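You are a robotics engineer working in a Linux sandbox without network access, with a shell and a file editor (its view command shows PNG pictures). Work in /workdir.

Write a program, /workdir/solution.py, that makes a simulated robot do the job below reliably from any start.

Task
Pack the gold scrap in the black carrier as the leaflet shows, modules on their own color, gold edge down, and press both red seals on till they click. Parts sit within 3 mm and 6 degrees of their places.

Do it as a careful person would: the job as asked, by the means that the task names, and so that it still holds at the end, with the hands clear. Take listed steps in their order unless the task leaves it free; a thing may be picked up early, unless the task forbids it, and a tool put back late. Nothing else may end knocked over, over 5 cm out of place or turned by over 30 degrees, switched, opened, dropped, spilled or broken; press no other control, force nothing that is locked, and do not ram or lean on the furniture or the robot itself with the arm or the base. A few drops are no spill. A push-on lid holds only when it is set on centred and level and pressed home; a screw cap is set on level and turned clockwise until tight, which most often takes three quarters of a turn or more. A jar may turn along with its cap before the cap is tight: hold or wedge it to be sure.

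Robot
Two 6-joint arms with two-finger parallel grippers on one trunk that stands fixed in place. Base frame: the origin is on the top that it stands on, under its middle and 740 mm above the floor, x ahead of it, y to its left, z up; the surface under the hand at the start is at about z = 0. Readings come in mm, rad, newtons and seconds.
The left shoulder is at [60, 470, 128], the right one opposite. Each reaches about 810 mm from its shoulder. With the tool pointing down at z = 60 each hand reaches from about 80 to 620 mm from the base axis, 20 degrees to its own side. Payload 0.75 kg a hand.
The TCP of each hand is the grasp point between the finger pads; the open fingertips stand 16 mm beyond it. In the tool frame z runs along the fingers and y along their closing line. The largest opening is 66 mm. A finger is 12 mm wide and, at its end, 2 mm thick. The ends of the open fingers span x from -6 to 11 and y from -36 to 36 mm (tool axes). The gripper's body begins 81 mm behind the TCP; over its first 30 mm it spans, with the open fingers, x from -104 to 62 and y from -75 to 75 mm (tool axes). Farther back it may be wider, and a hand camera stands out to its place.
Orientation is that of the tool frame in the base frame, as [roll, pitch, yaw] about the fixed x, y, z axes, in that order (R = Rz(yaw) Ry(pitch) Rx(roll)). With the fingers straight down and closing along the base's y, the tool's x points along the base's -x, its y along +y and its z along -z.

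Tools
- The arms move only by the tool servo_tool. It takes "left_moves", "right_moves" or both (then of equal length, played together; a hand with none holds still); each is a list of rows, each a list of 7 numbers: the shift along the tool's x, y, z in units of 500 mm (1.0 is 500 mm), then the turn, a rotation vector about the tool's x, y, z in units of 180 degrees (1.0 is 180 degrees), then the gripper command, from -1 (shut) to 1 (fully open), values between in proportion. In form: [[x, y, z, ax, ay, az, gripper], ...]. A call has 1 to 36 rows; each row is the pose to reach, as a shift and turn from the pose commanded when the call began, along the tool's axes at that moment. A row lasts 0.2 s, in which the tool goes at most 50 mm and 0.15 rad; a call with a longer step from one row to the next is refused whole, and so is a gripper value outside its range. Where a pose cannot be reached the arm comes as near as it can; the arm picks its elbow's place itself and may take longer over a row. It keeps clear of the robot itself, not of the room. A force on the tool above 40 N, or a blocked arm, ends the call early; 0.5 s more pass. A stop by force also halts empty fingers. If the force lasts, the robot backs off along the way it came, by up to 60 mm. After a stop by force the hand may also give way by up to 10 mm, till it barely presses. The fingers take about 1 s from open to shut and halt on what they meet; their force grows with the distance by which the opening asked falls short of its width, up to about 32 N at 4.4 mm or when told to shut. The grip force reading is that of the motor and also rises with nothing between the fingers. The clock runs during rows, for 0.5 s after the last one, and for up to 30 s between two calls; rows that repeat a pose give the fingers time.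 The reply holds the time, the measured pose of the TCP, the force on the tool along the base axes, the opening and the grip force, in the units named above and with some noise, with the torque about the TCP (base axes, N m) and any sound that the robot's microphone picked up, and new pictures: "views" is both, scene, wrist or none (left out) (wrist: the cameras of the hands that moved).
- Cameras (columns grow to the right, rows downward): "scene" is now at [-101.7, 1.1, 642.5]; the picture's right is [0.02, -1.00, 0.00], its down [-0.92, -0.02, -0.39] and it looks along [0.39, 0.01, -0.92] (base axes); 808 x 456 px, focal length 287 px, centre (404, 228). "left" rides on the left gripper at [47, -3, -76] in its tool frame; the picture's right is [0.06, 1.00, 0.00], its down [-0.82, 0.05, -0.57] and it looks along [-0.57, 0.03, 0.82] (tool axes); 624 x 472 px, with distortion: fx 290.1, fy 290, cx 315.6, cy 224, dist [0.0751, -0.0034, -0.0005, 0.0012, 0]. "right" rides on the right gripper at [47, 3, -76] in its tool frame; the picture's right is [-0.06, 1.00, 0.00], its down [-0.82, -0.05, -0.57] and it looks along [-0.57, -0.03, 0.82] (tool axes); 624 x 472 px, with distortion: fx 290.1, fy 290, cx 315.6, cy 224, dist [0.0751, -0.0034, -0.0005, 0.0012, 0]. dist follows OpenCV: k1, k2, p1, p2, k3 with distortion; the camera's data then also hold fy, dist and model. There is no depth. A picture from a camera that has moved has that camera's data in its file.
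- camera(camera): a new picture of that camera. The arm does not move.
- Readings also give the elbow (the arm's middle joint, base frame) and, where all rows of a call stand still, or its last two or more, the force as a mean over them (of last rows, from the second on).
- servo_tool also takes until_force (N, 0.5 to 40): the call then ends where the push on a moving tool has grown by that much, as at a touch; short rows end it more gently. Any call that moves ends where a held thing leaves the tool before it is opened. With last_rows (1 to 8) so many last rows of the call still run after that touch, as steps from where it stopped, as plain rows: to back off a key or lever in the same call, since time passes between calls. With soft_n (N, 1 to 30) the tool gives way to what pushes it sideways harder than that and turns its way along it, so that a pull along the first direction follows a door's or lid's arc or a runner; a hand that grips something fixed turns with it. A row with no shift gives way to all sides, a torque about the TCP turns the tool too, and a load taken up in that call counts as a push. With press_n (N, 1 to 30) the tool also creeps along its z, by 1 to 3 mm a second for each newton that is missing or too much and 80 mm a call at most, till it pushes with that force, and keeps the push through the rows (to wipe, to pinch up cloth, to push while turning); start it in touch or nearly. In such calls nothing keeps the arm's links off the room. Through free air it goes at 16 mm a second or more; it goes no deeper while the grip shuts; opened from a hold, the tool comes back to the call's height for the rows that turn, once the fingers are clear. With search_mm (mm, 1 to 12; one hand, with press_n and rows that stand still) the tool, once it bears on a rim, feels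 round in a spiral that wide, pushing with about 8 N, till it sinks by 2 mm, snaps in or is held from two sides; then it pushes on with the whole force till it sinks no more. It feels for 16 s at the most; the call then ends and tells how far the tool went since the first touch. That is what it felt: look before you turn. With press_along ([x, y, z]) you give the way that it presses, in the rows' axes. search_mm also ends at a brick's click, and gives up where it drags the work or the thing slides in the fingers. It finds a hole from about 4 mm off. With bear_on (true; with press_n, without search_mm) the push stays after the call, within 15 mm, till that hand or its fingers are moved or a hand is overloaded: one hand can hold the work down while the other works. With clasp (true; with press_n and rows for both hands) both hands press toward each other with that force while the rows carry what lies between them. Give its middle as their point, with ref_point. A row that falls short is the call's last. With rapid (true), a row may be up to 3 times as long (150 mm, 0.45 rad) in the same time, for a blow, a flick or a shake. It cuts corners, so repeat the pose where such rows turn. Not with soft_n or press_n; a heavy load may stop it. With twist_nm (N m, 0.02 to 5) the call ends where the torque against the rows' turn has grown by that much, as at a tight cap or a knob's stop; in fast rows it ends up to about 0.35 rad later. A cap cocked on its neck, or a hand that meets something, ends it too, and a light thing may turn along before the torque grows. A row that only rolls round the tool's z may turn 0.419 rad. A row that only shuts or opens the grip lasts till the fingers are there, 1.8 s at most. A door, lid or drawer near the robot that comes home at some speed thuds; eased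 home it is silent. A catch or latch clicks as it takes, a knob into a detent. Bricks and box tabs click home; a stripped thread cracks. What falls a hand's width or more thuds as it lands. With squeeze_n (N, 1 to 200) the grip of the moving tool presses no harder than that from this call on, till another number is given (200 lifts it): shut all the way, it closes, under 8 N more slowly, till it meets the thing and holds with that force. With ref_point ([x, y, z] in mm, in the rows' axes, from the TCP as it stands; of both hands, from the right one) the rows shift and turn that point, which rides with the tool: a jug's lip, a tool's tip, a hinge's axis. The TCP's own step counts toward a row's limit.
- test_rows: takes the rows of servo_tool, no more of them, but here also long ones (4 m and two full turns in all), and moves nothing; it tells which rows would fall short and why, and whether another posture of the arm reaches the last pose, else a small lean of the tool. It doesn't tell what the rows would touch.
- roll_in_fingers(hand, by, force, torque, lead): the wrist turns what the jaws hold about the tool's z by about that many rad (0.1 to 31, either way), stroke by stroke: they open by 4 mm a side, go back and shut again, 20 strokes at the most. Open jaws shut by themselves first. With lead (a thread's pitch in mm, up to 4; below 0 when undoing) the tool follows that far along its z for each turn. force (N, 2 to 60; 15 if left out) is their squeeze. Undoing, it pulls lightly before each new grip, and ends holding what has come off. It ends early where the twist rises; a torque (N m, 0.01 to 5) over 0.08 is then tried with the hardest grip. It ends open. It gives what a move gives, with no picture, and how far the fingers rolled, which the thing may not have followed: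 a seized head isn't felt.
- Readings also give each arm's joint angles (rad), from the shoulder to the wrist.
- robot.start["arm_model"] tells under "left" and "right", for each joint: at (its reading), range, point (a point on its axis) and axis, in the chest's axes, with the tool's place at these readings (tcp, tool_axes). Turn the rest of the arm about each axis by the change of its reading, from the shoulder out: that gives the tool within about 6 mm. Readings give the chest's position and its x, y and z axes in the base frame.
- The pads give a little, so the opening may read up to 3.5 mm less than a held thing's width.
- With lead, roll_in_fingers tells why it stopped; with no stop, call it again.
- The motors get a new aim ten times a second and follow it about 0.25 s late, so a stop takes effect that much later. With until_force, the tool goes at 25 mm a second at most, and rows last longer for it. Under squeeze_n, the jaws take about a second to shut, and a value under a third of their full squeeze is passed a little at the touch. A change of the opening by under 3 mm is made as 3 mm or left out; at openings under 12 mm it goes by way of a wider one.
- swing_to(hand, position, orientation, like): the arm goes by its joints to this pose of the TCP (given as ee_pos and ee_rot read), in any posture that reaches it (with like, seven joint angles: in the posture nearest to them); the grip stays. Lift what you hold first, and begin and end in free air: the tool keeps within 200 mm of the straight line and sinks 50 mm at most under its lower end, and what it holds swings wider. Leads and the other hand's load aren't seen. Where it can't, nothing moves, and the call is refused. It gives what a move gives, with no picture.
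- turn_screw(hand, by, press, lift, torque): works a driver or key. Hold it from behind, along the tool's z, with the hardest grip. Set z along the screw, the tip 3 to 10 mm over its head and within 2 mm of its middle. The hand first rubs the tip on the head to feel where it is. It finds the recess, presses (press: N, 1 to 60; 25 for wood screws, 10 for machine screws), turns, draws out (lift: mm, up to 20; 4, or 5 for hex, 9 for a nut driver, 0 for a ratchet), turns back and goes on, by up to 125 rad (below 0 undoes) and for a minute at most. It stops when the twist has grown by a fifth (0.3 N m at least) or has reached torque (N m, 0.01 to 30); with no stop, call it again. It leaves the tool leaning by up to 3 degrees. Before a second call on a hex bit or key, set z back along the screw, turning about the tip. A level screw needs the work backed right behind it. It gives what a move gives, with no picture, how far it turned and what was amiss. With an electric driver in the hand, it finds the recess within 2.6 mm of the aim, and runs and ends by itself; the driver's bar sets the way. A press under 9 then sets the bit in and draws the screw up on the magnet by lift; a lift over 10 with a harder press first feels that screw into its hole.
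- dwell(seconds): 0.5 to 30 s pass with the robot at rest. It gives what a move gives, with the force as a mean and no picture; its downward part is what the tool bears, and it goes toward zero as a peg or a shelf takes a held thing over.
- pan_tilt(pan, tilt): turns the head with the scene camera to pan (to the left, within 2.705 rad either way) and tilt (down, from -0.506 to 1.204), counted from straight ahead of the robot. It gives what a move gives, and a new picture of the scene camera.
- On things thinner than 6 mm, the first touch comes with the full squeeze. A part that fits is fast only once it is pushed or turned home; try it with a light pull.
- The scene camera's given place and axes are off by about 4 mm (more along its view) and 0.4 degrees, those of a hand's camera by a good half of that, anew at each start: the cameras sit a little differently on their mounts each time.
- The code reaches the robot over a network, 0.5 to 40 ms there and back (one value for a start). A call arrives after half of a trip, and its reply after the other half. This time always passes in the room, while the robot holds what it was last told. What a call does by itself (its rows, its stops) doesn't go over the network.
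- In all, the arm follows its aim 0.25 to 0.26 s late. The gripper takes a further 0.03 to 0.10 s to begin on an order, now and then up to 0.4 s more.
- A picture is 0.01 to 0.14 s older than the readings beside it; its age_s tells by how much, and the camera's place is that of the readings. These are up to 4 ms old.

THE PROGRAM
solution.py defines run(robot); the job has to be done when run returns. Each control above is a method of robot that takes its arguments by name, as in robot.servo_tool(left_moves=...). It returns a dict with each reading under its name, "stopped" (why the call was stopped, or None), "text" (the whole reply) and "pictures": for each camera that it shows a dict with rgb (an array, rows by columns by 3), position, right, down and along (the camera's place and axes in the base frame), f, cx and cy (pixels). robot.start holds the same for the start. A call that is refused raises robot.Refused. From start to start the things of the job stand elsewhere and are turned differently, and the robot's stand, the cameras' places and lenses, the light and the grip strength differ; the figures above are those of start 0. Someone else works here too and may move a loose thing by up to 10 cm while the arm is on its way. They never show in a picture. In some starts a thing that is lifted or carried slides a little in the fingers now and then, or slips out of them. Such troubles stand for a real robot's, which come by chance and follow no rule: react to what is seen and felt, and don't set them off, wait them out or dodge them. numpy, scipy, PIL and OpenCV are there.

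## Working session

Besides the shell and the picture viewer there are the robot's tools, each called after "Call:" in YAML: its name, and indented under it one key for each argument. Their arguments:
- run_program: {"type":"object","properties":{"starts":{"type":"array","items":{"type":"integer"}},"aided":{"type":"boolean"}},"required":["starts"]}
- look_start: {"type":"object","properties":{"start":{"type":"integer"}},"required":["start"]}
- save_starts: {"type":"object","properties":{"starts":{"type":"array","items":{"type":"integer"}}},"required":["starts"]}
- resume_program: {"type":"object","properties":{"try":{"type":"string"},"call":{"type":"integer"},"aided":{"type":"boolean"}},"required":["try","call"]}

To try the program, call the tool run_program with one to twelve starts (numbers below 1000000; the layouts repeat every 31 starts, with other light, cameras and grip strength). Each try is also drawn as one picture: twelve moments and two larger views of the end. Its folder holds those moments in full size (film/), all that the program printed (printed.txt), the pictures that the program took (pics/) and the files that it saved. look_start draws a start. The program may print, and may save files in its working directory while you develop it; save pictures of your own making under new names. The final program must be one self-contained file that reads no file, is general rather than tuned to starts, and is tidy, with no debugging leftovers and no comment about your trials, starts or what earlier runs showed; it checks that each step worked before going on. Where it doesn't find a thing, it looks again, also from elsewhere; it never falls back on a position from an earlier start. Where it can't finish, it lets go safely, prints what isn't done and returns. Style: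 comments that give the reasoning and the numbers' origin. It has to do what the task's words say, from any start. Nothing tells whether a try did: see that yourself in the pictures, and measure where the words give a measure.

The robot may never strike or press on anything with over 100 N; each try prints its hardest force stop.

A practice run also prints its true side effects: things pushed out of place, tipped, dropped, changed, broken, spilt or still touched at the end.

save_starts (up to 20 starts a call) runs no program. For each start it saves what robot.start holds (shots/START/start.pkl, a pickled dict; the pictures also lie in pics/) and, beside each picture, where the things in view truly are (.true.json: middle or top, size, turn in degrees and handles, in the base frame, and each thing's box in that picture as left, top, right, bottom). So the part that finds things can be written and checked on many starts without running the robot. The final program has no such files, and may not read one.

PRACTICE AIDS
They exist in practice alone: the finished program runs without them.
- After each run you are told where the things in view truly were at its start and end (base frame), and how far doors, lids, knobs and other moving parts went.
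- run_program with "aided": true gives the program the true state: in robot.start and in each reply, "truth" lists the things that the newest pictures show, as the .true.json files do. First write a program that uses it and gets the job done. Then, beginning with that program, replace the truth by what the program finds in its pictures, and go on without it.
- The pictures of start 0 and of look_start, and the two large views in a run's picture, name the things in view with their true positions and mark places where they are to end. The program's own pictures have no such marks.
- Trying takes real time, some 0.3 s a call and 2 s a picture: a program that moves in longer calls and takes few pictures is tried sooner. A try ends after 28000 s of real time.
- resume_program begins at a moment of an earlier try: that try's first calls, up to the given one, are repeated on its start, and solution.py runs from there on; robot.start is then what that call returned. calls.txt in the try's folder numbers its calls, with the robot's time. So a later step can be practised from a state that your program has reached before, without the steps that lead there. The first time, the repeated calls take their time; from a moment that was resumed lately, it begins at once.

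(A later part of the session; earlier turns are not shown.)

Call:
run_program:
  starts: [129,125,100,133,135,112,116,120]
  aided: true

```text
start 129: the program ran to its end; ended at 1821 s after 876 calls; force stops 0; side effects: none; picture: runs/035_start129/film.png
truly, at the start (base frame, mm): shipping carrier middle [182.0, 106.0, 26.0], turned -85.0 degrees; memory module middle [285.0, -131.0, 23.0], turned -90.0 degrees; memory module middle [285.0, -209.0, 23.0], turned -90.0 degrees; memory module middle [285.0, -157.0, 23.0], turned -90.0 degrees; memory module middle [285.0, -235.0, 23.0], turned -90.0 degrees; memory module middle [285.0, -105.0, 23.0], turned -90.0 degrees; memory module middle [285.0, -183.0, 23.0], turned -90.0 degrees; large ceramic chip middle [430.0, -70.0, 20.0], turned -90.0 degrees; large ceramic chip middle [431.0, -213.0, 20.0], turned -86.0 degrees; small ceramic chip middle [425.0, -149.0, 20.0], turned -84.0 degrees; small ceramic chip middle [425.0, -278.0, 20.0], turned -79.0 degrees; keeper bar middle [417.0, 198.0, 8.0], turned -65.0 degrees; carrier lid middle [412.0, 425.0, 37.0], turned -1.0 degrees; press seal middle [452.0, 67.0, 9.0], turned -155.0 degrees; press seal middle [485.0, 8.0, 9.0], turned -45.0 degrees; packing leaflet middle [613.0, 101.0, 133.0], turned -89.0 degrees
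truly, at the end (base frame, mm): shipping carrier middle [182.0, 105.0, 26.0], turned -85.0 degrees; memory module middle [175.0, 205.0, 23.0], turned -85.0 degrees; memory module middle [177.0, 164.0, 23.0], turned 95.0 degrees; memory module middle [176.0, 184.0, 23.0], turned -85.0 degrees; memory module middle [182.0, 105.0, 23.0], turned -85.0 degrees; memory module middle [179.0, 145.0, 23.0], turned 95.0 degrees; memory module middle [181.0, 125.0, 23.0], turned 95.0 degrees; large ceramic chip middle [149.0, 54.0, 18.0], turned 95.0 degrees; large ceramic chip middle [224.0, 60.0, 18.0], turned -175.0 degrees; small ceramic chip middle [153.0, 4.0, 18.0], turned 95.0 degrees; small ceramic chip middle [229.0, 10.0, 18.0], turned -176.0 degrees; keeper bar middle [178.0, 154.0, 46.0], turned -85.0 degrees; carrier lid middle [182.0, 104.0, 45.0], turned -85.0 degrees; press seal middle [170.0, 257.0, 22.0], turned 142.0 degrees; press seal middle [195.0, -46.0, 22.0], turned 23.0 degrees
the blue module does not go down into its place
the right arm was stopped: dropped on purpose: left the tool
the large chip has slipped out
the right arm was stopped: dropped on purpose: left the tool
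the large chip has slipped out
the right hand does not settle where it should
the right hand does not settle where it should
the right hand does not settle where it should
the large chip is not where it was
the small chip is not where it was
the right arm was stopped: dropped on purpose: left the tool
the small chip has slipped out
the right arm was stopped: dropped on purpose: left the tool
the small chip has slipped out
the small chip is not where it was
Packed and sealed.

start 125: the program ran to its end; ended at 1806 s after 868 calls; force stops 0; side effects: none; picture: runs/035_start125/film.png
truly, at the start (base frame, mm): shipping carrier middle [165.0, 169.0, 26.0], turned 171.0 degrees; memory module middle [235.0, -81.0, 23.0], turned -90.0 degrees; memory module middle [235.0, -159.0, 23.0], turned -90.0 degrees; memory module middle [235.0, -107.0, 23.0], turned -90.0 degrees; memory module middle [235.0, -185.0, 23.0], turned -90.0 degrees; memory module middle [235.0, -55.0, 23.0], turned -90.0 degrees; memory module middle [235.0, -133.0, 23.0], turned -90.0 degrees; large ceramic chip middle [382.0, -27.0, 20.0], turned -90.0 degrees; large ceramic chip middle [380.0, -165.0, 20.0], turned -90.0 degrees; small ceramic chip middle [378.0, -100.0, 20.0], turned -86.0 degrees; small ceramic chip middle [384.0, -228.0, 20.0], turned -82.0 degrees; keeper bar middle [383.0, 200.0, 8.0], turned -90.0 degrees; carrier lid middle [384.0, 552.0, 37.0], turned -26.0 degrees; press seal middle [275.0, 8.0, 9.0], turned -83.0 degrees; press seal middle [379.0, 84.0, 9.0], turned 77.0 degrees; packing leaflet middle [569.0, 170.0, 133.0], turned -90.0 degrees
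truly, at the end (base frame, mm): shipping carrier middle [165.0, 167.0, 26.0], turned 171.0 degrees; memory module middle [263.0, 151.0, 23.0], turned -9.0 degrees; memory module middle [224.0, 157.0, 23.0], turned -9.0 degrees; memory module middle [244.0, 154.0, 23.0], turned -9.0 degrees; memory module middle [165.0, 166.0, 23.0], turned -9.0 degrees; memory module middle [204.0, 160.0, 23.0], turned -9.0 degrees; memory module middle [184.0, 164.0, 23.0], turned -9.0 degrees; large ceramic chip middle [123.0, 211.0, 18.0], turned 81.0 degrees; large ceramic chip middle [111.0, 137.0, 18.0], turned -9.0 degrees; small ceramic chip middle [72.0, 219.0, 18.0], turned 171.0 degrees; small ceramic chip middle [60.0, 144.0, 18.0], turned -99.0 degrees; keeper bar middle [214.0, 158.0, 46.0], turned -9.0 degrees; carrier lid middle [164.0, 167.0, 45.0], turned 171.0 degrees; press seal middle [14.0, 190.0, 22.0], turned -92.0 degrees; press seal middle [315.0, 143.0, 22.0], turned -114.0 degrees
the green module does not go down into its place
the green module does not go down into its place
the green module does not go down into its place
the left arm was stopped: dropped on purpose: left the tool
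the large chip has slipped out
the right arm was stopped: dropped on purpose: left the tool
the large chip has slipped out
the large chip is not where it was
the small chip is not where it was
the right hand does not settle where it should
the right arm was stopped: stopped in row 9 (right hand): the arm was blocked (hand on the robot's body); the commanded pose is now the measured one
the small chip is not where it was
the right arm was stopped: dropped on purpose: left the tool
the small chip has slipped out
Packed and sealed.

start 100: the program ran to its end; ended at 1147 s after 623 calls; force stops 0; side effects: none; picture: runs/035_start100/film.png
truly, at the start (base frame, mm): shipping carrier middle [232.0, 19.0, 26.0], turned 98.0 degrees; memory module middle [285.0, -231.0, 23.0], turned -90.0 degrees; memory module middle [285.0, -309.0, 23.0], turned -90.0 degrees; memory module middle [285.0, -257.0, 23.0], turned -90.0 degrees; memory module middle [285.0, -335.0, 23.0], turned -90.0 degrees; memory module middle [285.0, -205.0, 23.0], turned -90.0 degrees; memory module middle [285.0, -283.0, 23.0], turned -90.0 degrees; large ceramic chip middle [430.0, -170.0, 20.0], turned -90.0 degrees; large ceramic chip middle [430.0, -314.0, 20.0], turned -87.0 degrees; small ceramic chip middle [432.0, -227.0, 17.0], turned -96.0 degrees; small ceramic chip middle [425.0, -385.0, 20.0], turned -95.0 degrees; keeper bar middle [417.0, 117.0, 8.0], turned 77.0 degrees; carrier lid middle [328.0, 314.0, 37.0], turned -174.0 degrees; press seal middle [372.0, -7.0, 9.0], turned 89.0 degrees; press seal middle [368.0, -91.0, 9.0], turned 87.0 degrees; packing leaflet middle [619.0, 20.0, 133.0], turned -90.0 degrees
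truly, at the end (base frame, mm): shipping carrier middle [233.0, 19.0, 26.0], turned 98.0 degrees; memory module middle [248.0, -79.0, 23.0], turned 98.0 degrees; memory module middle [241.0, -41.0, 23.0], turned -82.0 degrees; memory module middle [244.0, -60.0, 23.0], turned 98.0 degrees; memory module middle [232.0, 19.0, 23.0], turned -82.0 degrees; memory module middle [239.0, -21.0, 23.0], turned -82.0 degrees; memory module middle [236.0, 0.0, 23.0], turned 98.0 degrees; large ceramic chip middle [263.0, 72.0, 18.0], turned -172.0 degrees; large ceramic chip middle [188.0, 61.0, 18.0], turned -172.0 degrees; small ceramic chip middle [256.0, 122.0, 18.0], turned -172.0 degrees; small ceramic chip middle [182.0, 112.0, 18.0], turned 8.0 degrees; keeper bar middle [240.0, -29.0, 46.0], turned 99.0 degrees; carrier lid middle [233.0, 18.0, 45.0], turned 98.0 degrees; press seal middle [211.0, 170.0, 22.0], turned 97.0 degrees; press seal middle [255.0, -131.0, 22.0], turned 6.0 degrees
the right arm was stopped: dropped on purpose: left the tool
the large chip has slipped out
the right arm was stopped: dropped on purpose: left the tool
the small chip has slipped out
the right arm was stopped: dropped on purpose: left the tool
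the small chip has slipped out
the small chip is not where it was
Packed and sealed.

start 133: the program ran to its end; ended at 1284 s after 652 calls; force stops 0; side effects: none; picture: runs/035_start133/film.png
truly, at the start (base frame, mm): shipping carrier middle [299.0, -55.0, 26.0], turned -93.0 degrees; memory module middle [285.0, -331.0, 23.0], turned -90.0 degrees; memory module middle [285.0, -409.0, 23.0], turned -90.0 degrees; memory module middle [285.0, -357.0, 23.0], turned -90.0 degrees; memory module middle [285.0, -435.0, 23.0], turned -90.0 degrees; memory module middle [285.0, -305.0, 23.0], turned -90.0 degrees; memory module middle [285.0, -383.0, 23.0], turned -90.0 degrees; large ceramic chip middle [427.0, -270.0, 20.0], turned -92.0 degrees; large ceramic chip middle [431.0, -417.0, 20.0], turned -87.0 degrees; small ceramic chip middle [427.0, -350.0, 20.0], turned -90.0 degrees; small ceramic chip middle [430.0, -480.0, 20.0], turned -90.0 degrees; keeper bar middle [429.0, 34.0, 8.0], turned 90.0 degrees; carrier lid middle [259.0, 339.0, 37.0], turned 87.0 degrees; press seal middle [436.0, -189.0, 9.0], turned -29.0 degrees; press seal middle [527.0, -319.0, 9.0], turned -13.0 degrees; packing leaflet middle [588.0, -44.0, 133.0], turned -84.0 degrees
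truly, at the end (base frame, mm): shipping carrier middle [299.0, -55.0, 26.0], turned -93.0 degrees; memory module middle [303.0, 44.0, 23.0], turned 87.0 degrees; memory module middle [301.0, 5.0, 23.0], turned -93.0 degrees; memory module middle [302.0, 25.0, 23.0], turned 88.0 degrees; memory module middle [299.0, -55.0, 23.0], turned 87.0 degrees; memory module middle [300.0, -15.0, 23.0], turned -93.0 degrees; memory module middle [299.0, -36.0, 23.0], turned 87.0 degrees; large ceramic chip middle [258.0, -101.0, 18.0], turned 177.0 degrees; large ceramic chip middle [335.0, -105.0, 18.0], turned 177.0 degrees; small ceramic chip middle [256.0, -152.0, 18.0], turned -2.0 degrees; small ceramic chip middle [333.0, -156.0, 18.0], turned 178.0 degrees; keeper bar middle [300.0, -6.0, 46.0], turned 87.0 degrees; carrier lid middle [299.0, -55.0, 45.0], turned -92.0 degrees; press seal middle [306.0, 97.0, 22.0], turned -152.0 degrees; press seal middle [292.0, -207.0, 22.0], turned 73.0 degrees
the blue module is not where it was
the right arm was stopped: dropped on purpose: left the tool
the large chip has slipped out
the right arm was stopped: dropped on purpose: left the tool
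the small chip has slipped out
the right arm was stopped: dropped on purpose: left the tool
the small chip has slipped out
the fingers missed the seal
Packed and sealed.

start 135: the program ran to its end; ended at 1034 s after 576 calls; force stops 0; side effects: none; picture: runs/035_start135/film.png
truly, at the start (base frame, mm): shipping carrier middle [278.0, -66.0, 26.0], turned -96.0 degrees; memory module middle [285.0, -331.0, 23.0], turned -90.0 degrees; memory module middle [285.0, -409.0, 23.0], turned -90.0 degrees; memory module middle [285.0, -357.0, 23.0], turned -90.0 degrees; memory module middle [285.0, -435.0, 23.0], turned -90.0 degrees; memory module middle [285.0, -305.0, 23.0], turned -90.0 degrees; memory module middle [285.0, -383.0, 23.0], turned -90.0 degrees; large ceramic chip middle [430.0, -270.0, 20.0], turned -90.0 degrees; large ceramic chip middle [430.0, -415.0, 20.0], turned -90.0 degrees; small ceramic chip middle [430.0, -345.0, 20.0], turned -90.0 degrees; small ceramic chip middle [423.0, -475.0, 20.0], turned -100.0 degrees; keeper bar middle [412.0, -43.0, 8.0], turned 98.0 degrees; carrier lid middle [305.0, 256.0, 37.0], turned 17.0 degrees; press seal middle [498.0, -212.0, 9.0], turned 29.0 degrees; press seal middle [345.0, -274.0, 9.0], turned -71.0 degrees; packing leaflet middle [619.0, -80.0, 133.0], turned -90.0 degrees
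truly, at the end (base frame, mm): shipping carrier middle [279.0, -66.0, 26.0], turned -96.0 degrees; memory module middle [288.0, 33.0, 23.0], turned 84.0 degrees; memory module middle [284.0, -7.0, 23.0], turned -96.0 degrees; memory module middle [286.0, 13.0, 23.0], turned 84.0 degrees; memory module middle [278.0, -66.0, 23.0], turned 84.0 degrees; memory module middle [283.0, -26.0, 23.0], turned 84.0 degrees; memory module middle [281.0, -46.0, 23.0], turned -96.0 degrees; large ceramic chip middle [236.0, -110.0, 18.0], turned -6.0 degrees; large ceramic chip middle [312.0, -118.0, 18.0], turned 174.0 degrees; small ceramic chip middle [232.0, -160.0, 18.0], turned -96.0 degrees; small ceramic chip middle [306.0, -168.0, 18.0], turned -96.0 degrees; keeper bar middle [284.0, -17.0, 46.0], turned 84.0 degrees; carrier lid middle [278.0, -66.0, 45.0], turned 84.0 degrees; press seal middle [294.0, 85.0, 22.0], turned -72.0 degrees; press seal middle [264.0, -217.0, 22.0], turned 122.0 degrees
the right arm was stopped: dropped on purpose: left the tool
the large chip has slipped out
the right arm was stopped: dropped on purpose: left the tool
the small chip has slipped out
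the right arm was stopped: dropped on purpose: left the tool
the small chip has slipped out
Packed and sealed.

start 112: the program ran to its end; ended at 1279 s after 656 calls; force stops 0; side effects: none; picture: runs/035_start112/film.png
truly, at the start (base frame, mm): shipping carrier middle [246.0, 79.0, 26.0], turned -88.0 degrees; memory module middle [235.0, -181.0, 23.0], turned -90.0 degrees; memory module middle [235.0, -259.0, 23.0], turned -90.0 degrees; memory module middle [235.0, -207.0, 23.0], turned -90.0 degrees; memory module middle [234.0, -285.0, 23.0], turned -90.0 degrees; memory module middle [235.0, -155.0, 23.0], turned -90.0 degrees; memory module middle [235.0, -233.0, 23.0], turned -90.0 degrees; large ceramic chip middle [385.0, -113.0, 20.0], turned -95.0 degrees; large ceramic chip middle [377.0, -269.0, 20.0], turned -90.0 degrees; small ceramic chip middle [370.0, -197.0, 20.0], turned -87.0 degrees; small ceramic chip middle [374.0, -328.0, 20.0], turned -86.0 degrees; keeper bar middle [405.0, 180.0, 8.0], turned -90.0 degrees; carrier lid middle [289.0, 449.0, 37.0], turned 73.0 degrees; press seal middle [373.0, 45.0, 9.0], turned 164.0 degrees; press seal middle [370.0, -22.0, 9.0], turned -9.0 degrees; packing leaflet middle [535.0, 1.0, 133.0], turned -92.0 degrees
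truly, at the end (base frame, mm): shipping carrier middle [247.0, 79.0, 26.0], turned -88.0 degrees; memory module middle [244.0, 179.0, 23.0], turned 91.0 degrees; memory module middle [245.0, 139.0, 23.0], turned -89.0 degrees; memory module middle [245.0, 159.0, 23.0], turned -88.0 degrees; memory module middle [247.0, 79.0, 23.0], turned 92.0 degrees; memory module middle [246.0, 118.0, 23.0], turned -89.0 degrees; memory module middle [246.0, 99.0, 23.0], turned 92.0 degrees; large ceramic chip middle [210.0, 29.0, 18.0], turned 2.0 degrees; large ceramic chip middle [287.0, 31.0, 18.0], turned 2.0 degrees; small ceramic chip middle [212.0, -22.0, 18.0], turned -89.0 degrees; small ceramic chip middle [288.0, -19.0, 18.0], turned -88.0 degrees; keeper bar middle [245.0, 129.0, 46.0], turned -89.0 degrees; carrier lid middle [247.0, 78.0, 45.0], turned -88.0 degrees; press seal middle [243.0, 231.0, 22.0], turned -150.0 degrees; press seal middle [251.0, -73.0, 22.0], turned -73.0 degrees; dead circuit board middle [600.0, -490.0, 8.0], turned -85.0 degrees
the right arm was stopped: dropped on purpose: left the tool
the large chip has slipped out
the small chip is not where it was
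the right arm was stopped: dropped on purpose: left the tool
the small chip has slipped out
Packed and sealed.

start 116: the program ran to its end; ended at 1187 s after 632 calls; force stops 0; side effects: none; picture: runs/035_start116/film.png
truly, at the start (base frame, mm): shipping carrier middle [270.0, -62.0, 26.0], turned -94.0 degrees; memory module middle [285.0, -331.0, 23.0], turned -90.0 degrees; memory module middle [285.0, -409.0, 23.0], turned -90.0 degrees; memory module middle [285.0, -357.0, 23.0], turned -90.0 degrees; memory module middle [285.0, -435.0, 23.0], turned -90.0 degrees; memory module middle [285.0, -305.0, 23.0], turned -90.0 degrees; memory module middle [285.0, -383.0, 23.0], turned -90.0 degrees; large ceramic chip middle [431.0, -263.0, 20.0], turned -88.0 degrees; large ceramic chip middle [429.0, -405.0, 20.0], turned -93.0 degrees; small ceramic chip middle [437.0, -343.0, 20.0], turned -91.0 degrees; small ceramic chip middle [442.0, -477.0, 20.0], turned -86.0 degrees; keeper bar middle [459.0, -54.0, 8.0], turned -119.0 degrees; carrier lid middle [239.0, 273.0, 37.0], turned 2.0 degrees; press seal middle [420.0, 96.0, 9.0], turned 66.0 degrees; press seal middle [470.0, -186.0, 9.0], turned 36.0 degrees; packing leaflet middle [619.0, -80.0, 133.0], turned -90.0 degrees
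truly, at the end (base frame, mm): shipping carrier middle [270.0, -62.0, 26.0], turned -94.0 degrees; memory module middle [277.0, 38.0, 23.0], turned 85.0 degrees; memory module middle [274.0, -2.0, 23.0], turned -94.0 degrees; memory module middle [275.0, 18.0, 23.0], turned 86.0 degrees; memory module middle [269.0, -62.0, 23.0], turned -94.0 degrees; memory module middle [272.0, -22.0, 23.0], turned 85.0 degrees; memory module middle [271.0, -42.0, 23.0], turned -95.0 degrees; large ceramic chip middle [227.0, -107.0, 18.0], turned 176.0 degrees; large ceramic chip middle [304.0, -112.0, 18.0], turned 85.0 degrees; small ceramic chip middle [224.0, -157.0, 18.0], turned -4.0 degrees; small ceramic chip middle [300.0, -164.0, 18.0], turned -4.0 degrees; keeper bar middle [274.0, -13.0, 46.0], turned -94.0 degrees; carrier lid middle [270.0, -62.0, 45.0], turned -94.0 degrees; press seal middle [281.0, 90.0, 22.0], turned -24.0 degrees; press seal middle [258.0, -213.0, 22.0], turned 120.0 degrees
the right arm was stopped: stopped in row 18 (right hand): the held thing left the tool; the commanded pose is now the measured one
the large chip has slipped out
the right arm was stopped: dropped on purpose: left the tool
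the large chip has slipped out
the right arm was stopped: stopped in row 13 (right hand): the held thing left the tool; the commanded pose is now the measured one
the large chip has slipped out
the right arm was stopped: dropped on purpose: left the tool
the small chip has slipped out
the right arm was stopped: dropped on purpose: left the tool
the small chip has slipped out
the small chip is not where it was
Packed and sealed.

start 120: the program ran to its end; ended at 1604 s after 749 calls; force stops 0; side effects: none; picture: runs/035_start120/film.png
truly, at the start (base frame, mm): shipping carrier middle [292.0, 64.0, 26.0], turned -84.0 degrees; memory module middle [285.0, -231.0, 23.0], turned -90.0 degrees; memory module middle [285.0, -309.0, 23.0], turned -90.0 degrees; memory module middle [279.0, -256.0, 23.0], turned -90.0 degrees; memory module middle [285.0, -335.0, 23.0], turned -90.0 degrees; memory module middle [285.0, -205.0, 23.0], turned -90.0 degrees; memory module middle [285.0, -283.0, 23.0], turned -90.0 degrees; large ceramic chip middle [435.0, -178.0, 20.0], turned -86.0 degrees; large ceramic chip middle [431.0, -309.0, 20.0], turned -86.0 degrees; small ceramic chip middle [439.0, -242.0, 20.0], turned -83.0 degrees; small ceramic chip middle [428.0, -375.0, 20.0], turned -90.0 degrees; keeper bar middle [433.0, -22.0, 8.0], turned 78.0 degrees; carrier lid middle [358.0, 390.0, 37.0], turned 172.0 degrees; press seal middle [551.0, -344.0, 9.0], turned -173.0 degrees; press seal middle [496.0, 25.0, 9.0], turned 120.0 degrees; packing leaflet middle [624.0, 8.0, 133.0], turned -90.0 degrees
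truly, at the end (base frame, mm): shipping carrier middle [293.0, 64.0, 26.0], turned -85.0 degrees; memory module middle [283.0, 163.0, 23.0], turned 95.0 degrees; memory module middle [286.0, 124.0, 23.0], turned -85.0 degrees; memory module middle [286.0, 143.0, 23.0], turned -85.0 degrees; memory module middle [292.0, 64.0, 23.0], turned 95.0 degrees; memory module middle [289.0, 104.0, 23.0], turned 96.0 degrees; memory module middle [290.0, 84.0, 23.0], turned 95.0 degrees; large ceramic chip middle [259.0, 13.0, 18.0], turned -175.0 degrees; large ceramic chip middle [336.0, 20.0, 18.0], turned 95.0 degrees; small ceramic chip middle [264.0, -39.0, 18.0], turned -85.0 degrees; small ceramic chip middle [340.0, -30.0, 18.0], turned 5.0 degrees; keeper bar middle [289.0, 114.0, 46.0], turned 95.0 degrees; carrier lid middle [292.0, 64.0, 45.0], turned 95.0 degrees; press seal middle [307.0, -87.0, 22.0], turned 113.0 degrees; press seal middle [279.0, 216.0, 22.0], turned 107.0 degrees
the right arm was stopped: dropped on purpose: left the tool
the large chip has slipped out
the right arm was stopped: dropped on purpose: left the tool
the small chip has slipped out
the right arm was stopped: dropped on purpose: left the tool
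the small chip has slipped out
the small chip is not where it was
the fingers missed the seal
the right arm was stopped: stopped in row 16 (right hand): the held thing left the tool; the commanded pose is now the measured one
the seal has slipped out
Packed and sealed.
```

```bash
cd /workdir/dev; n=$(grep -n "robot's body" ../runs/035_start125/log.txt | head -1 | cut -d: -f1); sed -n "$((n-42)),$((n+22))p" ../runs/035_start125/log.txt | grep -v "carrier0" | cut -c1-210
```

```text
1093.1 #553   plan direct 168 3.0
1093.1 #553 take left small chip1 G([0. 0. 4.] z [-0.   -0.5  -0.87] x [-0.   -0.87  0.5 ]) [0. 0. 1.]
1100.8 #556   look 193 left
1100.8 #556    FAIL small chip1 11/80e-2.0s2.3 15/80e-1.9s0.9 [379.  -94.7  15.2] yaw 4.0 tilt 0.1  ERR [42.  55.4 12.2] true yaw 28.0 tilt 174
1100.8 #556 TROUBLE the small chip is not where it was
1100.8 #556 regroup
1100.8 #556 PACK small chip1 [ 99.  -38.   13.4] yaw 0.0 tilt 0.0
1100.8 #556 find small chip1 [379.03 -94.65  20.39]
1100.8 #556 hunt small chip1 [379.03 -94.65  20.39] True
1100.8 #556 park left
1117.8 #561   look 194 right
1123.7 #563   look 195 right
1132.3 #566   look 196 right
1132.3 #566    FOUND small chip1 v3 2.1/0.65 1.9/0.63 2.2/0.65 0.3/0.37 2.3/0.70 [ 341.2 -147.3    8.8] yaw -151.9 tilt 171.3 ERR [ 4.7  2.9 -2.1] true yaw 28.0 tilt 174
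1132.3 #566   plan direct 58 None
1132.3 #566   plan relay 58 None
1132.3 #566   plan resting 58 77.5
1132.3 #566 take right small chip1 G([ 0. -0.  3.] z [0.64 0.   0.77] x [ 0.77  0.   -0.64]) [-0.01  0.01  1.  ]
1154.2 #569   look 197 right
1154.2 #569    ok   small chip1 62/64e3.2s0.9 [ 341.1 -147.5    8.5] yaw -152.0 tilt 171.5  ERR [ 4.6  2.8 -2.4] true yaw 28.0 tilt 174
1155.3 #570   grip r 46 -> 46.1 F 0.0
1157.8 #571   approach r miss [-0.6   3.52  2.6   3.08 -7.06  2.54] lead [ -0. -12.  -8.  -0.  -0.  -0.] q2 1.11
1160.5 #572   approach r miss [ 0.36 -0.12 -0.48  0.55  2.68  0.78] lead [ -7. -11.   2.   0.  -3.  -6.] q2 1.12
1162.4 #574   grip r 0 -> 34.2 F 20.6
1164.1 #576   look 198 right
1164.1 #576    ok   small chip1 43/44e3.4s1.0 [ 343.1 -151.8   63.1] yaw -151.8 tilt 173.0 nudge [ 0.77 -0.04 -0.22  0.05  1.38 -0.06] ERR [ 4.6  2.4 -2.9] true yaw 28.0 tilt 174
1164.1 #576 set_down right [  94.8 -240.    17.5] yaw -118.0 tilt 90.0
1170.7 #579   look 199 right
1170.7 #579    ok   small chip1 39/43e3.1s1.5 44/44e3.5s0.7 [  96.2 -241.3   77. ] yaw 177.9 tilt 91.2 nudge [ 0.92 -0.04 -0.5   0.02  2.08 -0.07] ERR [ 5.2  1.7 -0.1] true yaw 10.0 tilt 91
1173.5 #580   approach r miss [-0.51  0.26  0.53 -2.65  9.12  1.37] lead [ -6. -13.   4.  -0.  -4.  -4.] q2 2.43
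1176.2 #581   approach r miss [ 0.12 -1.31  0.59  2.41  1.23 -1.32] lead [-3. -6.  5. -6. -1.  8.] q2 2.44
1177.3 #582 release right
1179.8 #584   grip r 46 -> 46.1 F 0.1
1182.6 #586   grip r 66 -> 65.9 F 0.0
1182.6 #587   look 200 right
1182.6 #587    ok   small chip1 26/27e2.2s0.3 26/27e2.2s0.3 [  94.2 -240.2   17.5] yaw -20.0 tilt 90.0  ERR [ 4.2  1.7 -0.5] true yaw 180.0 tilt 90
1182.6 #587   plan direct 28 None
1182.6 #587   plan relay 28 5.5
1182.6 #587 take right small chip1 G([0. 0. 4.] z [ 0.5  -0.   -0.87] x [ 0.87 -0.    0.5 ]) [0. 0. 1.]
1195.9 #589    !! servo_tool None ["right hand out of reach, approached as far as the arm can: row 1 (row 1: the arm would meet the robot's body; short by 5.0 mm and 0.105 rad)"]
1198.8 #591   look 201 right
1198.8 #591    ok   small chip1 53/101e0.7s1.4 56/101e0.9s0.5 [  93.8 -239.4   17.5] yaw 53.2 tilt 90.0  ERR [ 3.8  2.6 -0.5] true yaw 180.0 tilt 90
1200.1 #592   grip r 46 -> 46.1 F 0.1
1202.8 #593   approach r miss [   74.59  -116.23    67.68  -509.89 -1507.08  -779.37] lead [-4. -3.  2. -7. -1.  6.] q2 2.57
1205.3 #594   approach r miss [   82.13  -116.36    81.54  -463.55 -1494.07  -786.16] lead [-24.  17. -18.  13.  19. -14.] q2 2.56
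1208.1 #595   approach r miss [   83.26  -114.5     85.24  -441.63 -1493.04  -778.87] lead [-36.  29. -30.  25.  31. -26.] q2 2.56
1208.1 #595 TROUBLE the right hand does not settle where it should
1208.1 #595 regroup
1208.1 #595 PACK small chip1 [ 99.  -38.   13.4] yaw 0.0 tilt 0.0
1208.1 #595   plan direct 28 None
1208.1 #595   plan relay 28 6.8
1208.1 #595 take right small chip1 G([0. 0. 4.] z [ 0.64  0.   -0.77] x [-0.77  0.   -0.64]) [-0. -0.  1.]
1218.1 #596    !! servo_tool stopped in row 9 (right hand): the arm was blocked (hand on the robot's body); the commanded pose is now the measured one ["right hand out of reach, approached as far as the arm can
1218.1 #596 TROUBLE the right arm was stopped: stopped in row 9 (right hand): the arm was blocked (hand on the robot's body); the commanded pose is now the measured one
1218.1 #596 regroup
1218.1 #596 PACK small chip1 [ 99.  -38.   13.4] yaw 0.0 tilt 0.0
1218.1 #596   plan direct 28 None
1218.1 #596   plan relay 28 10.7
1218.1 #596 take right small chip1 G([0. 0. 4.] z [ 0.5  -0.   -0.87] x [ 0.87 -0.    0.5 ]) [-0. -0.  1.]
1241.0 #599   look 202 right
1241.0 #599    ok   small chip1 78/80e5.3s1.3 [  93.2 -239.3   17.5] yaw -151.1 tilt 90.0  ERR [ 3.2  2.7 -0.5] true yaw 180.0 tilt 90
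1242.1 #600   grip r 46 -> 46.1 F 0.0
```

```bash
cd /workdir/dev; n=$(grep -n "does not settle" ../runs/035_start129/log.txt | head -1 | cut -d: -f1); sed -n "$((n-18)),$((n+60))p" ../runs/035_start129/log.txt | grep -v "carrier0" | cut -c1-190
```

```text
1025.1 #495 PACK large chip0 [48.  38.  13.4] yaw 0.0 tilt 0.0
1025.1 #495 find large chip0 [377.29 -89.16 104.89]
1025.1 #495 hunt large chip0 [377.29 -89.16 104.89] True
1027.3 #497   look 145 right
1034.3 #500   look 146 right
1040.7 #503   look 147 right
1040.7 #503    FOUND large chip0 v3 -0.1/0.37 -0.1/0.38 1.1/0.68 0.0/0.40 1.0/0.60 [385.7 -96.2   6.6] yaw 39.4 tilt 0.0 ERR [1.7 1.8 0.6] true yaw -50.0 tilt 4
1040.7 #503   plan direct 112 0.6
1040.7 #503 take right large chip0 G([-0.  0.  2.] z [ 0.17  0.   -0.98] x [-0.98  0.   -0.17]) [ 0. -0.  1.]
1058.8 #506   look 148 right
1058.8 #506    ok   large chip0 92/107e3.5s1.8 89/107e3.2s1.6 [386.  -95.8   6.1] yaw 39.4 tilt 0.3  ERR [2.1 2.2 0.1] true yaw -50.0 tilt 4
1060.1 #507   grip r 60 -> 59.8 F 0.0
1062.6 #508   approach r miss [  20.18  -94.1     9.76   -5.96   -5.39 -433.25] lead [ -0. -12.  -8.  -0.  -0.  -0.] q2 1.75
1065.1 #509   approach r miss [  14.89  -83.53    4.91   -4.79   15.95 -401.49] lead [ 20.   8. -28.  20.  20. -20.] q2 1.75
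1067.7 #510   approach r miss [  12.48  -76.19    1.47   -6.36   33.67 -381.37] lead [ 32.  20. -40.  32.  32. -32.] q2 1.72
1067.7 #510 TROUBLE the right hand does not settle where it should
1067.7 #510 regroup
1069.8 #511 PACK large chip0 [48.  38.  13.4] yaw 0.0 tilt 0.0
1069.8 #511   plan direct 112 2.1
1069.8 #511 take right large chip0 G([0. 0. 3.] z [ 0.34 -0.   -0.94] x [ 0.94 -0.    0.34]) [ 0. -0.  1.]
1081.2 #515   look 149 right
1081.2 #515    ok   large chip0 52/64e2.7s1.7 53/64e2.7s1.1 [385.5 -95.5   6.1] yaw 39.4 tilt 0.4  ERR [1.5 2.5 0.1] true yaw -50.0 tilt 4
1082.4 #516   grip r 60 -> 59.8 F 0.1
1085.0 #517   approach r miss [  16.72  -90.17    8.4    -2.82   -7.82 -429.68] lead [ -0. -12.  -8.  -0.  -0.  -0.] q2 1.94
1087.5 #518   approach r miss [  16.83  -77.79    5.35    3.04   -1.24 -398.77] lead [ 20.   8. -28.  20.   3. -20.] q2 1.92
1090.0 #519   approach r miss [  15.78  -70.76    3.16    2.16   13.26 -386.48] lead [ 32.  20. -40.  32.   7. -32.] q2 1.90
1090.0 #519 TROUBLE the right hand does not settle where it should
1090.0 #519 regroup
1092.1 #520 PACK large chip0 [48.  38.  13.4] yaw 0.0 tilt 0.0
1092.1 #520   plan direct 110 3.0
1092.1 #520 take right large chip0 G([-0.  0.  3.] z [ 0.    0.34 -0.94] x [-0.   -0.94 -0.34]) [0.01 0.   1.  ]
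1098.0 #523   look 150 right
1098.0 #523    ok   large chip0 83/108e3.3s1.4 81/108e2.6s1.5 [385.5 -95.2   6.3] yaw 39.4 tilt 0.6  ERR [1.6 2.8 0.3] true yaw -50.0 tilt 4
1099.3 #524   grip r 60 -> 59.8 F 0.0
1101.8 #525   approach r miss [  18.35  -95.93    9.27   -8.58  -11.87 -431.89] lead [ -0. -12.  -8.  -0.  -0.  -0.] q2 1.74
1104.3 #526   approach r miss [  16.98  -89.64    4.44  -24.85   -8.33 -380.96] lead [ 20.   8. -28. -15.  20. -20.] q2 1.72
1106.9 #527   approach r miss [  11.64  -83.27    1.83  -27.27   -4.56 -354.3 ] lead [ 32.  20. -40. -16.  32. -32.] q2 1.71
1106.9 #527 TROUBLE the right hand does not settle where it should
1106.9 #527 regroup
1109.0 #528 PACK large chip0 [48.  38.  13.4] yaw 0.0 tilt 0.0
1109.0 #528   plan direct 110 2.7
1109.0 #528 take right large chip0 G([0. 0. 2.] z [ 0.    0.17 -0.98] x [0.   0.98 0.17]) [0.01 0.01 1.  ]
1117.1 #531   look 151 right
1117.1 #531    FAIL large chip0 0/0e0.0s0.0 0/0e0.0s0.0 [385.5 -95.2   6.3] yaw 39.4 tilt 0.6  ERR [1.6 2.8 0.3] true yaw -50.0 tilt 4
1117.1 #531 TROUBLE the large chip is not where it was
1117.1 #531 regroup
1117.1 #531 PACK large chip0 [48.  38.  13.4] yaw 0.0 tilt 0.0
1117.1 #531 find large chip0 [385.57 -95.21  11.49]
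1117.1 #531 hunt large chip0 [385.57 -95.21  11.49] True
1120.6 #533   look 152 right
1124.8 #535   look 153 right
1135.6 #539   look 154 right
1135.6 #539    NOTYET large chip0 v3 0.3/0.45 0.2/0.39 0.3/0.46 0.1/0.35 [385.5 -95.2   6.3] yaw 39.4 tilt 0.6 ERR [1.6 2.8 0.3] true yaw -50.0 tilt 4
1148.3 #541   look 155 right
1148.3 #541    NOTYET large chip0 v4 0.3/0.45 0.2/0.41 -0.4/0.31 0.1/0.42 [385.5 -95.2   6.3] yaw 39.4 tilt 0.6 ERR [1.6 2.8 0.3] true yaw -50.0 tilt 4
1148.3 #541 park right
1175.1 #547   look 156 left
1175.1 #547    FOUND large chip0 v5 1.9/0.78 1.9/0.78 -0.1/0.38 0.0/0.40 1.6/0.70 [386.8 -94.1   5.2] yaw 40.1 tilt 0.8 ERR [ 2.9  3.9 -0.8] true yaw -50.0 tilt 4
1175.1 #547   plan direct 110 5.2
1175.1 #547 take right large chip0 G([0. 0. 2.] z [-0.17  0.   -0.98] x [-0.98  0.    0.17]) [ 0.01 -0.01  1.  ]
1175.1 #547 park left
1204.3 #553   look 157 right
1204.3 #553    ok   large chip0 99/108e3.8s1.8 100/108e3.8s0.8 [386.6 -95.1   5.6] yaw 40.0 tilt 0.9  ERR [ 2.6  2.9 -0.4] true yaw -50.0 tilt 4
1205.5 #554   grip r 60 -> 59.8 F 0.0
1208.0 #555   approach r miss [-0.82  1.7   3.91  7.25 -4.55 -1.38] lead [ -0. -12.  -8.  -0.  -0.  -0.] q2 1.07
1210.8 #556   approach r miss [-0.16  0.85 -0.31 -0.28  0.89 -1.04] lead [-3. -4. -9. -2.  1. -4.] q2 1.08
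1213.1 #558   grip r 0 -> 47.9 F 20.9
1214.8 #560   look 158 right
1214.8 #560    ok   large chip0 91/96e3.7s1.7 [386.  -96.8  58.2] yaw 40.3 tilt 3.3 nudge [ 1.39  0.01 -0.66 -0.26  1.79  0.07] ERR [2.2 2.3 0.2] true yaw -50.0 tilt 4
1214.8 #560 insert right [48.  38.  13.4] yaw 0.0 tilt 0.0
1221.9 #563   look 159 right
```

```bash
cd /workdir && wc -l src/*.py && cat src/s4_arms.py
```

```text
   137 src/s1_math.py
   288 src/s2_shapes.py
   383 src/s3_vision.py
   171 src/s3b_hunt.py
   229 src/s4_arms.py
   360 src/s5_cell.py
   204 src/s6_plan.py
   492 src/s7_job.py
  2264 total
# ----------------------------------------------------------------------------
# The arms
# ----------------------------------------------------------------------------
JOINT_ERROR = np.full(6, 0.025)     # the readings are specified to be off by up to 6 degrees in all
PLAY = np.array([1.0, 1.0, 1.0, 0.004, 0.004, 0.004])       # flex and backlash, which vary with posture
MOUNT_ERROR = np.array([2, 2, 2, 0.003, 0.003, 0.003])
SAG = np.array([0, 0.012, 0.008, 0, 0, 0])                  # shoulder and elbow rest below their aim
# Friction lets each joint stop anywhere within some 4 to 10 mrad of its aim.  Swung out by
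# more than twice that and brought back, it always comes from one side and stops repeatably.
SWING = np.array([0.018, 0, 0, 0.025, 0.025, 0.03])
SLACK = np.array([0.004, 0.016, 0.013, 0, 0, 0])            # how far an aim must go back to reverse a joint
STIFFNESS = 1e3 * np.repeat([225, 65], 3)                   # N mm per rad: torque read against a joint's lag
ROW_SHIFT, ROW_TURN, ROWS = 40.0, 0.11, 18                  # well inside servo_tool's limits


class Trouble(Exception):
    """A step did not work; it may be tried again."""


class Collision(Trouble):
    """An arm has run into something."""


@functools.lru_cache(16)
def gripper_balls(width):
    """The gripper as balls (x, y, z, radius) in the tool frame; the radii include some leeway."""
    balls = [(x, y, -93, 24) for x in (-16, 16) for y in range(-60, 61, 20)]                 # rail
    balls += [(48, 0, -81, 21)]                                                              # camera
    balls += [(x, y, z, 24) for x, z in ((-60, -130), (-96, -121)) for y in (-17, 17)]       # bracket
    balls += [(0, 0, z, 50) for z in (-135, -170, -205)]                                     # wrist
    for height in (0, 3, 6, 10, 14, 19, 25, 32, 38, 44, 51, 62, 76):   # the fingers taper to their tips
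        half, thick, radius = min(5 + 0.4 * height, 29), min(2 + 0.435 * height, 26), 0.03 * height
        # All round the finger, so close that a 6 mm post cannot slip between two balls.
        across, through = np.linspace(-half, half, int(half / 3.5) + 3), np.linspace(0, thick, int(thick / 7) + 2)
        balls += [(TIP[0] + x, side * (width / 2 + y), TIP[2] - height, radius) for side in (-1, 1)
                  for x in across for y in through if abs(x) == half or y in (0, thick)]
    return np.array(balls, float)


def gripper_shape(width):
    """The gripper as boxes, for what it hides from the other hand's camera."""
    s = Shape()
    s.box(0, 0, 34, 76, -108, -78)
    s.box(0, 0, 45, 45, -200, -108)
    for low, high in zip((0, 6, 13, 22, 35, 53), (6, 13, 22, 35, 53, 94)):
        half, thick = min(5 + 0.4 * high, 29), min(2 + 0.435 * high, 26)
        for side in (-1, 1):
            s.box(TIP[0], side * (width + thick - 1) / 2, half, (thick + 1) / 2, TIP[2] - high, TIP[2] - low)
    return s


def moved_balls(T, balls):
    return np.c_[apply(T, balls[:, :3]), balls[:, 3]]


def arm_balls(shoulder, q):
    """Upper arm and forearm, which are about 70 mm thick."""
    upper = shift(*shoulder) @ turn(2, q[0]) @ turn(1, q[1])
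    elbow = apply(upper, UPPER_ARM)
    wrist = apply(upper @ shift(*UPPER_ARM) @ turn(1, q[2]), [0, 0, FOREARM])
    return np.c_[np.vstack([np.linspace(shoulder, elbow, 6)[3:], np.linspace(elbow, wrist, 6)[1:]]), np.full(8, 52)]


def strain(q):
    """How awkward a posture is: infinite beyond the joints' ranges, high with the arm stretched."""
    room = np.minimum(q - JOINT_MIN, JOINT_MAX - q)
    if room.min() < 0:
        return np.inf
    return (np.maximum(0, 1 - room / [0.2, 0.2, 0.6, 0.2, 0.2, 0.2]) ** 2) @ [2, 2, 6, 2, 2, 2]


class Arm:
    """One arm.  Poses are true ones; joint angles and aim are in terms of the readings."""

    def __init__(self, start, call, kalman, side):
        self.call, self.kalman, self.side = call, kalman, side
        self.shoulder = np.add(start["chest position"], start["arm_model"][side]["point"][1])
        self.offsets, self.play, self.mount_error = kalman.add(JOINT_ERROR), kalman.add(PLAY), kalman.add(MOUNT_ERROR)
        self.q = None
        self.read(start)
        self.aim = forward(self.shoulder, self.q)
        self.mount = inv(self.aim) @ camera_pose(start["pictures"][side])
        self.fingers = Thing(kalman, "fingers", EYE, FIXED, self)
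        self.opening, self.lead, self.held, self.grasp = OPEN, -SAG, None, None
        self.parked = self.calibrated = False

    def read(self, reply):
        rot = Rotation.from_euler("xyz", reply[self.side + "_ee_rot"]).as_matrix()
        self.locate(pose(rot, reply[self.side + "_ee_pos"]))
        self.width, self.reply = reply[self.side + "_width"], reply
        self.shape = gripper_shape(self.width)

    def locate(self, reading):
        q = inverse(self.shoulder, reading)
        if self.q is not None:
            self.kalman.forget(self.play, PLAY, 0.99 * np.exp(-norm(q - self.q) / 0.5))
        self.q = q

    def world(self, x=None):
        x = self.kalman.x if x is None else x
        return nudged(forward(self.shoulder, self.q + x[self.offsets]), x[self.play])

    def unknowns(self):
        return np.r_[self.offsets, self.play]

    def camera_mount(self, x=None):
        return self.mount @ nudged(EYE, (self.kalman.x if x is None else x)[self.mount_error])

    def joints(self, T):
        """What the joints read with the tool truly at T."""
        return inverse(self.shoulder, nudged(T, -self.kalman.x[self.play])) - self.kalman.x[self.offsets]

    def balls(self, q, gripper):
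        true = q + self.kalman.x[self.offsets]
        return np.vstack([moved_balls(forward(self.shoulder, true), gripper), arm_balls(self.shoulder, true)])

    def work_space(self, T):
        """The room that the arm takes up as it works at T and above."""
        return np.vstack([self.balls(self.joints(raised(T, height)), gripper_balls(OPEN)) for height in (0, 45, 90)])

    def send(self, aims):
        """One servo_tool call through these aims; returns what was amiss, if anything."""
        steps = [inv(self.aim) @ T for T in aims]
        rows = [[*(D[:3, 3] / 500), *(rotvec(D) / np.pi), 2 * self.opening / OPEN - 1] for D in steps]
        self.call("servo_tool", **{self.side + "_moves": np.array(rows).tolist()})
        self.aim, self.parked = aims[-1], False
        if self.reply["stopped"]:       # the robot then holds the place where it stands
            self.aim = forward(self.shoulder, self.q)
        return self.reply["stopped"] or "".join(re.findall(".* leant on .*", self.reply["text"]))

    def follow(self, path):
        """Move through these joint readings, in as many rows as it takes."""
        q, aims = inverse(self.shoulder, self.aim), []
        for goal in path:
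            goal = np.clip(goal + self.lead, JOINT_MIN - 0.03, JOINT_MAX + 0.03)
            ends = [forward(self.shoulder, p) for p in np.linspace(q, goal, 5)]
            steps = np.array([gap(a, b) for a, b in zip(ends, ends[1:])])
            count = int(4 * max(norm(steps[:, :3]).max() / ROW_SHIFT, norm(steps[:, 3:]).max() / ROW_TURN)) + 1
            aims += [forward(self.shoulder, p) for p in np.linspace(q, goal, count + 1)[1:]]
            q = goal
        for i in range(0, len(aims), ROWS):
            stopped = self.send(aims[i:i + ROWS])
            if stopped:
                trouble = Trouble if "left the tool" in stopped else Collision
                raise trouble(f"the {self.side} arm was stopped: {stopped}")

    def glide(self, start, goal, step=3.0):
        """The joint path along a straight line, in rows of step mm."""
        d = gap(goal, start)
        count = int(np.ceil(max(norm(d[:3]), 100 * norm(d[3:])) / step - 1e-6))
        return [self.joints(nudged(start, d * (i + 1) / count)) for i in range(count)]

    def grip(self, opening):
        self.opening = min(opening, OPEN)
        self.send([self.aim])

    def approach(self, T, away, onward=()):
        """Back off from T, swing every joint to one side, come in slowly and go on along a joint path."""
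        far, near = self.joints(shift(*(40 * away)) @ T), shift(*(12 * away)) @ T
        back = [self.joints(shift(*(18 * away)) @ T)] if norm(gap(self.world(), T)[:3]) < 15 else []
        self.follow(back + [far, far + SWING, far + SWING, far, self.joints(near), self.joints(near)]
                    + self.glide(near, T) + list(onward))

    def learn(self, T, gain):
        """Where the joints stop short of T this time, they will the next: lead them by as much."""
        self.lead = self.lead + gain * np.clip(self.joints(T) - self.q, -0.02, 0.02)

    def back_off(self, away, distance):
        """Leave in a straight line the way it came, taking up the joints' slack at once."""
        path = self.glide(self.world(), shift(*(distance * away)) @ self.world(), 10)
        slack = SLACK * np.clip((path[1] - self.q) / 0.01, -1, 1)
        self.follow([q + slack for q in path])

    def press_down(self, force):
        """Push straight down, with about this force, on what the hand touches.

        With an aim that simply lay lower, the soft arm would also push outward by a third of the force.
        So each joint is led by just the torque that the force puts on it.
        """
        def height(q):
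            return apply(forward(self.shoulder, q), TIP)[2]

        levers = np.array([height(self.q + d) - height(self.q) for d in 1e-4 * np.eye(6)]) / 1e-4
        self.follow([self.q - force * levers / STIFFNESS] * 3)

    def joint_readings(self, q):
        """All seven joints as the robot counts them: the third is fixed, the left arm is mirrored."""
        sign = -1 if self.side == "left" else 1
        return [sign * q[0], q[1], 0.0, q[2], sign * q[3], q[4], sign * q[5]]

    def park_pose(self):
        """Above the arm's own base, where it hides nothing on the table from the scene camera."""
        side = np.sign(self.shoulder[1])
        return shift(self.shoulder[0], self.shoulder[1], 260) @ turn(2, 0.3 * side) @ shift(190) @ DOWN

    def swing(self, T):
        angles = Rotation.from_matrix(T[:3, :3]).as_euler("xyz")
        self.call("swing_to", hand=self.side, position=T[:3, 3].tolist(), orientation=angles.tolist(),
                  like=np.array(self.joint_readings(inverse(self.shoulder, T))).tolist())
        self.aim = forward(self.shoulder, self.q) if self.reply["stopped"] else T


class Obstacles:
    """The table, the things' boxes and the robot's own parts."""

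    def __init__(self, placed_boxes, balls=np.zeros((0, 4))):
        self.balls = balls
        self.rot = np.concatenate([np.tile(T[:3, :3], (len(boxes), 1, 1)) for T, boxes in placed_boxes])
        self.middle = np.vstack([apply(T, boxes[:, :3]) for T, boxes in placed_boxes])
        self.half = np.vstack([boxes[:, 3:] for _, boxes in placed_boxes])

    def clearance(self, balls, enough=20.0):
        points, radii = balls[:, :3], balls[:, 3]
        least = min(enough, (points[:, 2] - radii).min())
        reach = np.einsum("nij,nj->ni", abs(self.rot), self.half) + enough
        near = (abs(points[:, None] - self.middle) < reach + radii[:, None, None]).all(2)
        i, n = near.nonzero()
        if len(i):
            out = abs(np.einsum("kij,ki->kj", self.rot[n], points[i] - self.middle[n])) - self.half[n]
            least = min(least, (norm(np.maximum(out, 0)) + np.minimum(out.max(1), 0) - radii[i]).min())
        if len(self.balls):
            least = min(least, ball_clearance(balls, self.balls))
        return least


def ball_clearance(a, b):
    return (cdist(a[:, :3], b[:, :3]) - a[:, 3:] - b[:, 3]).min()
```

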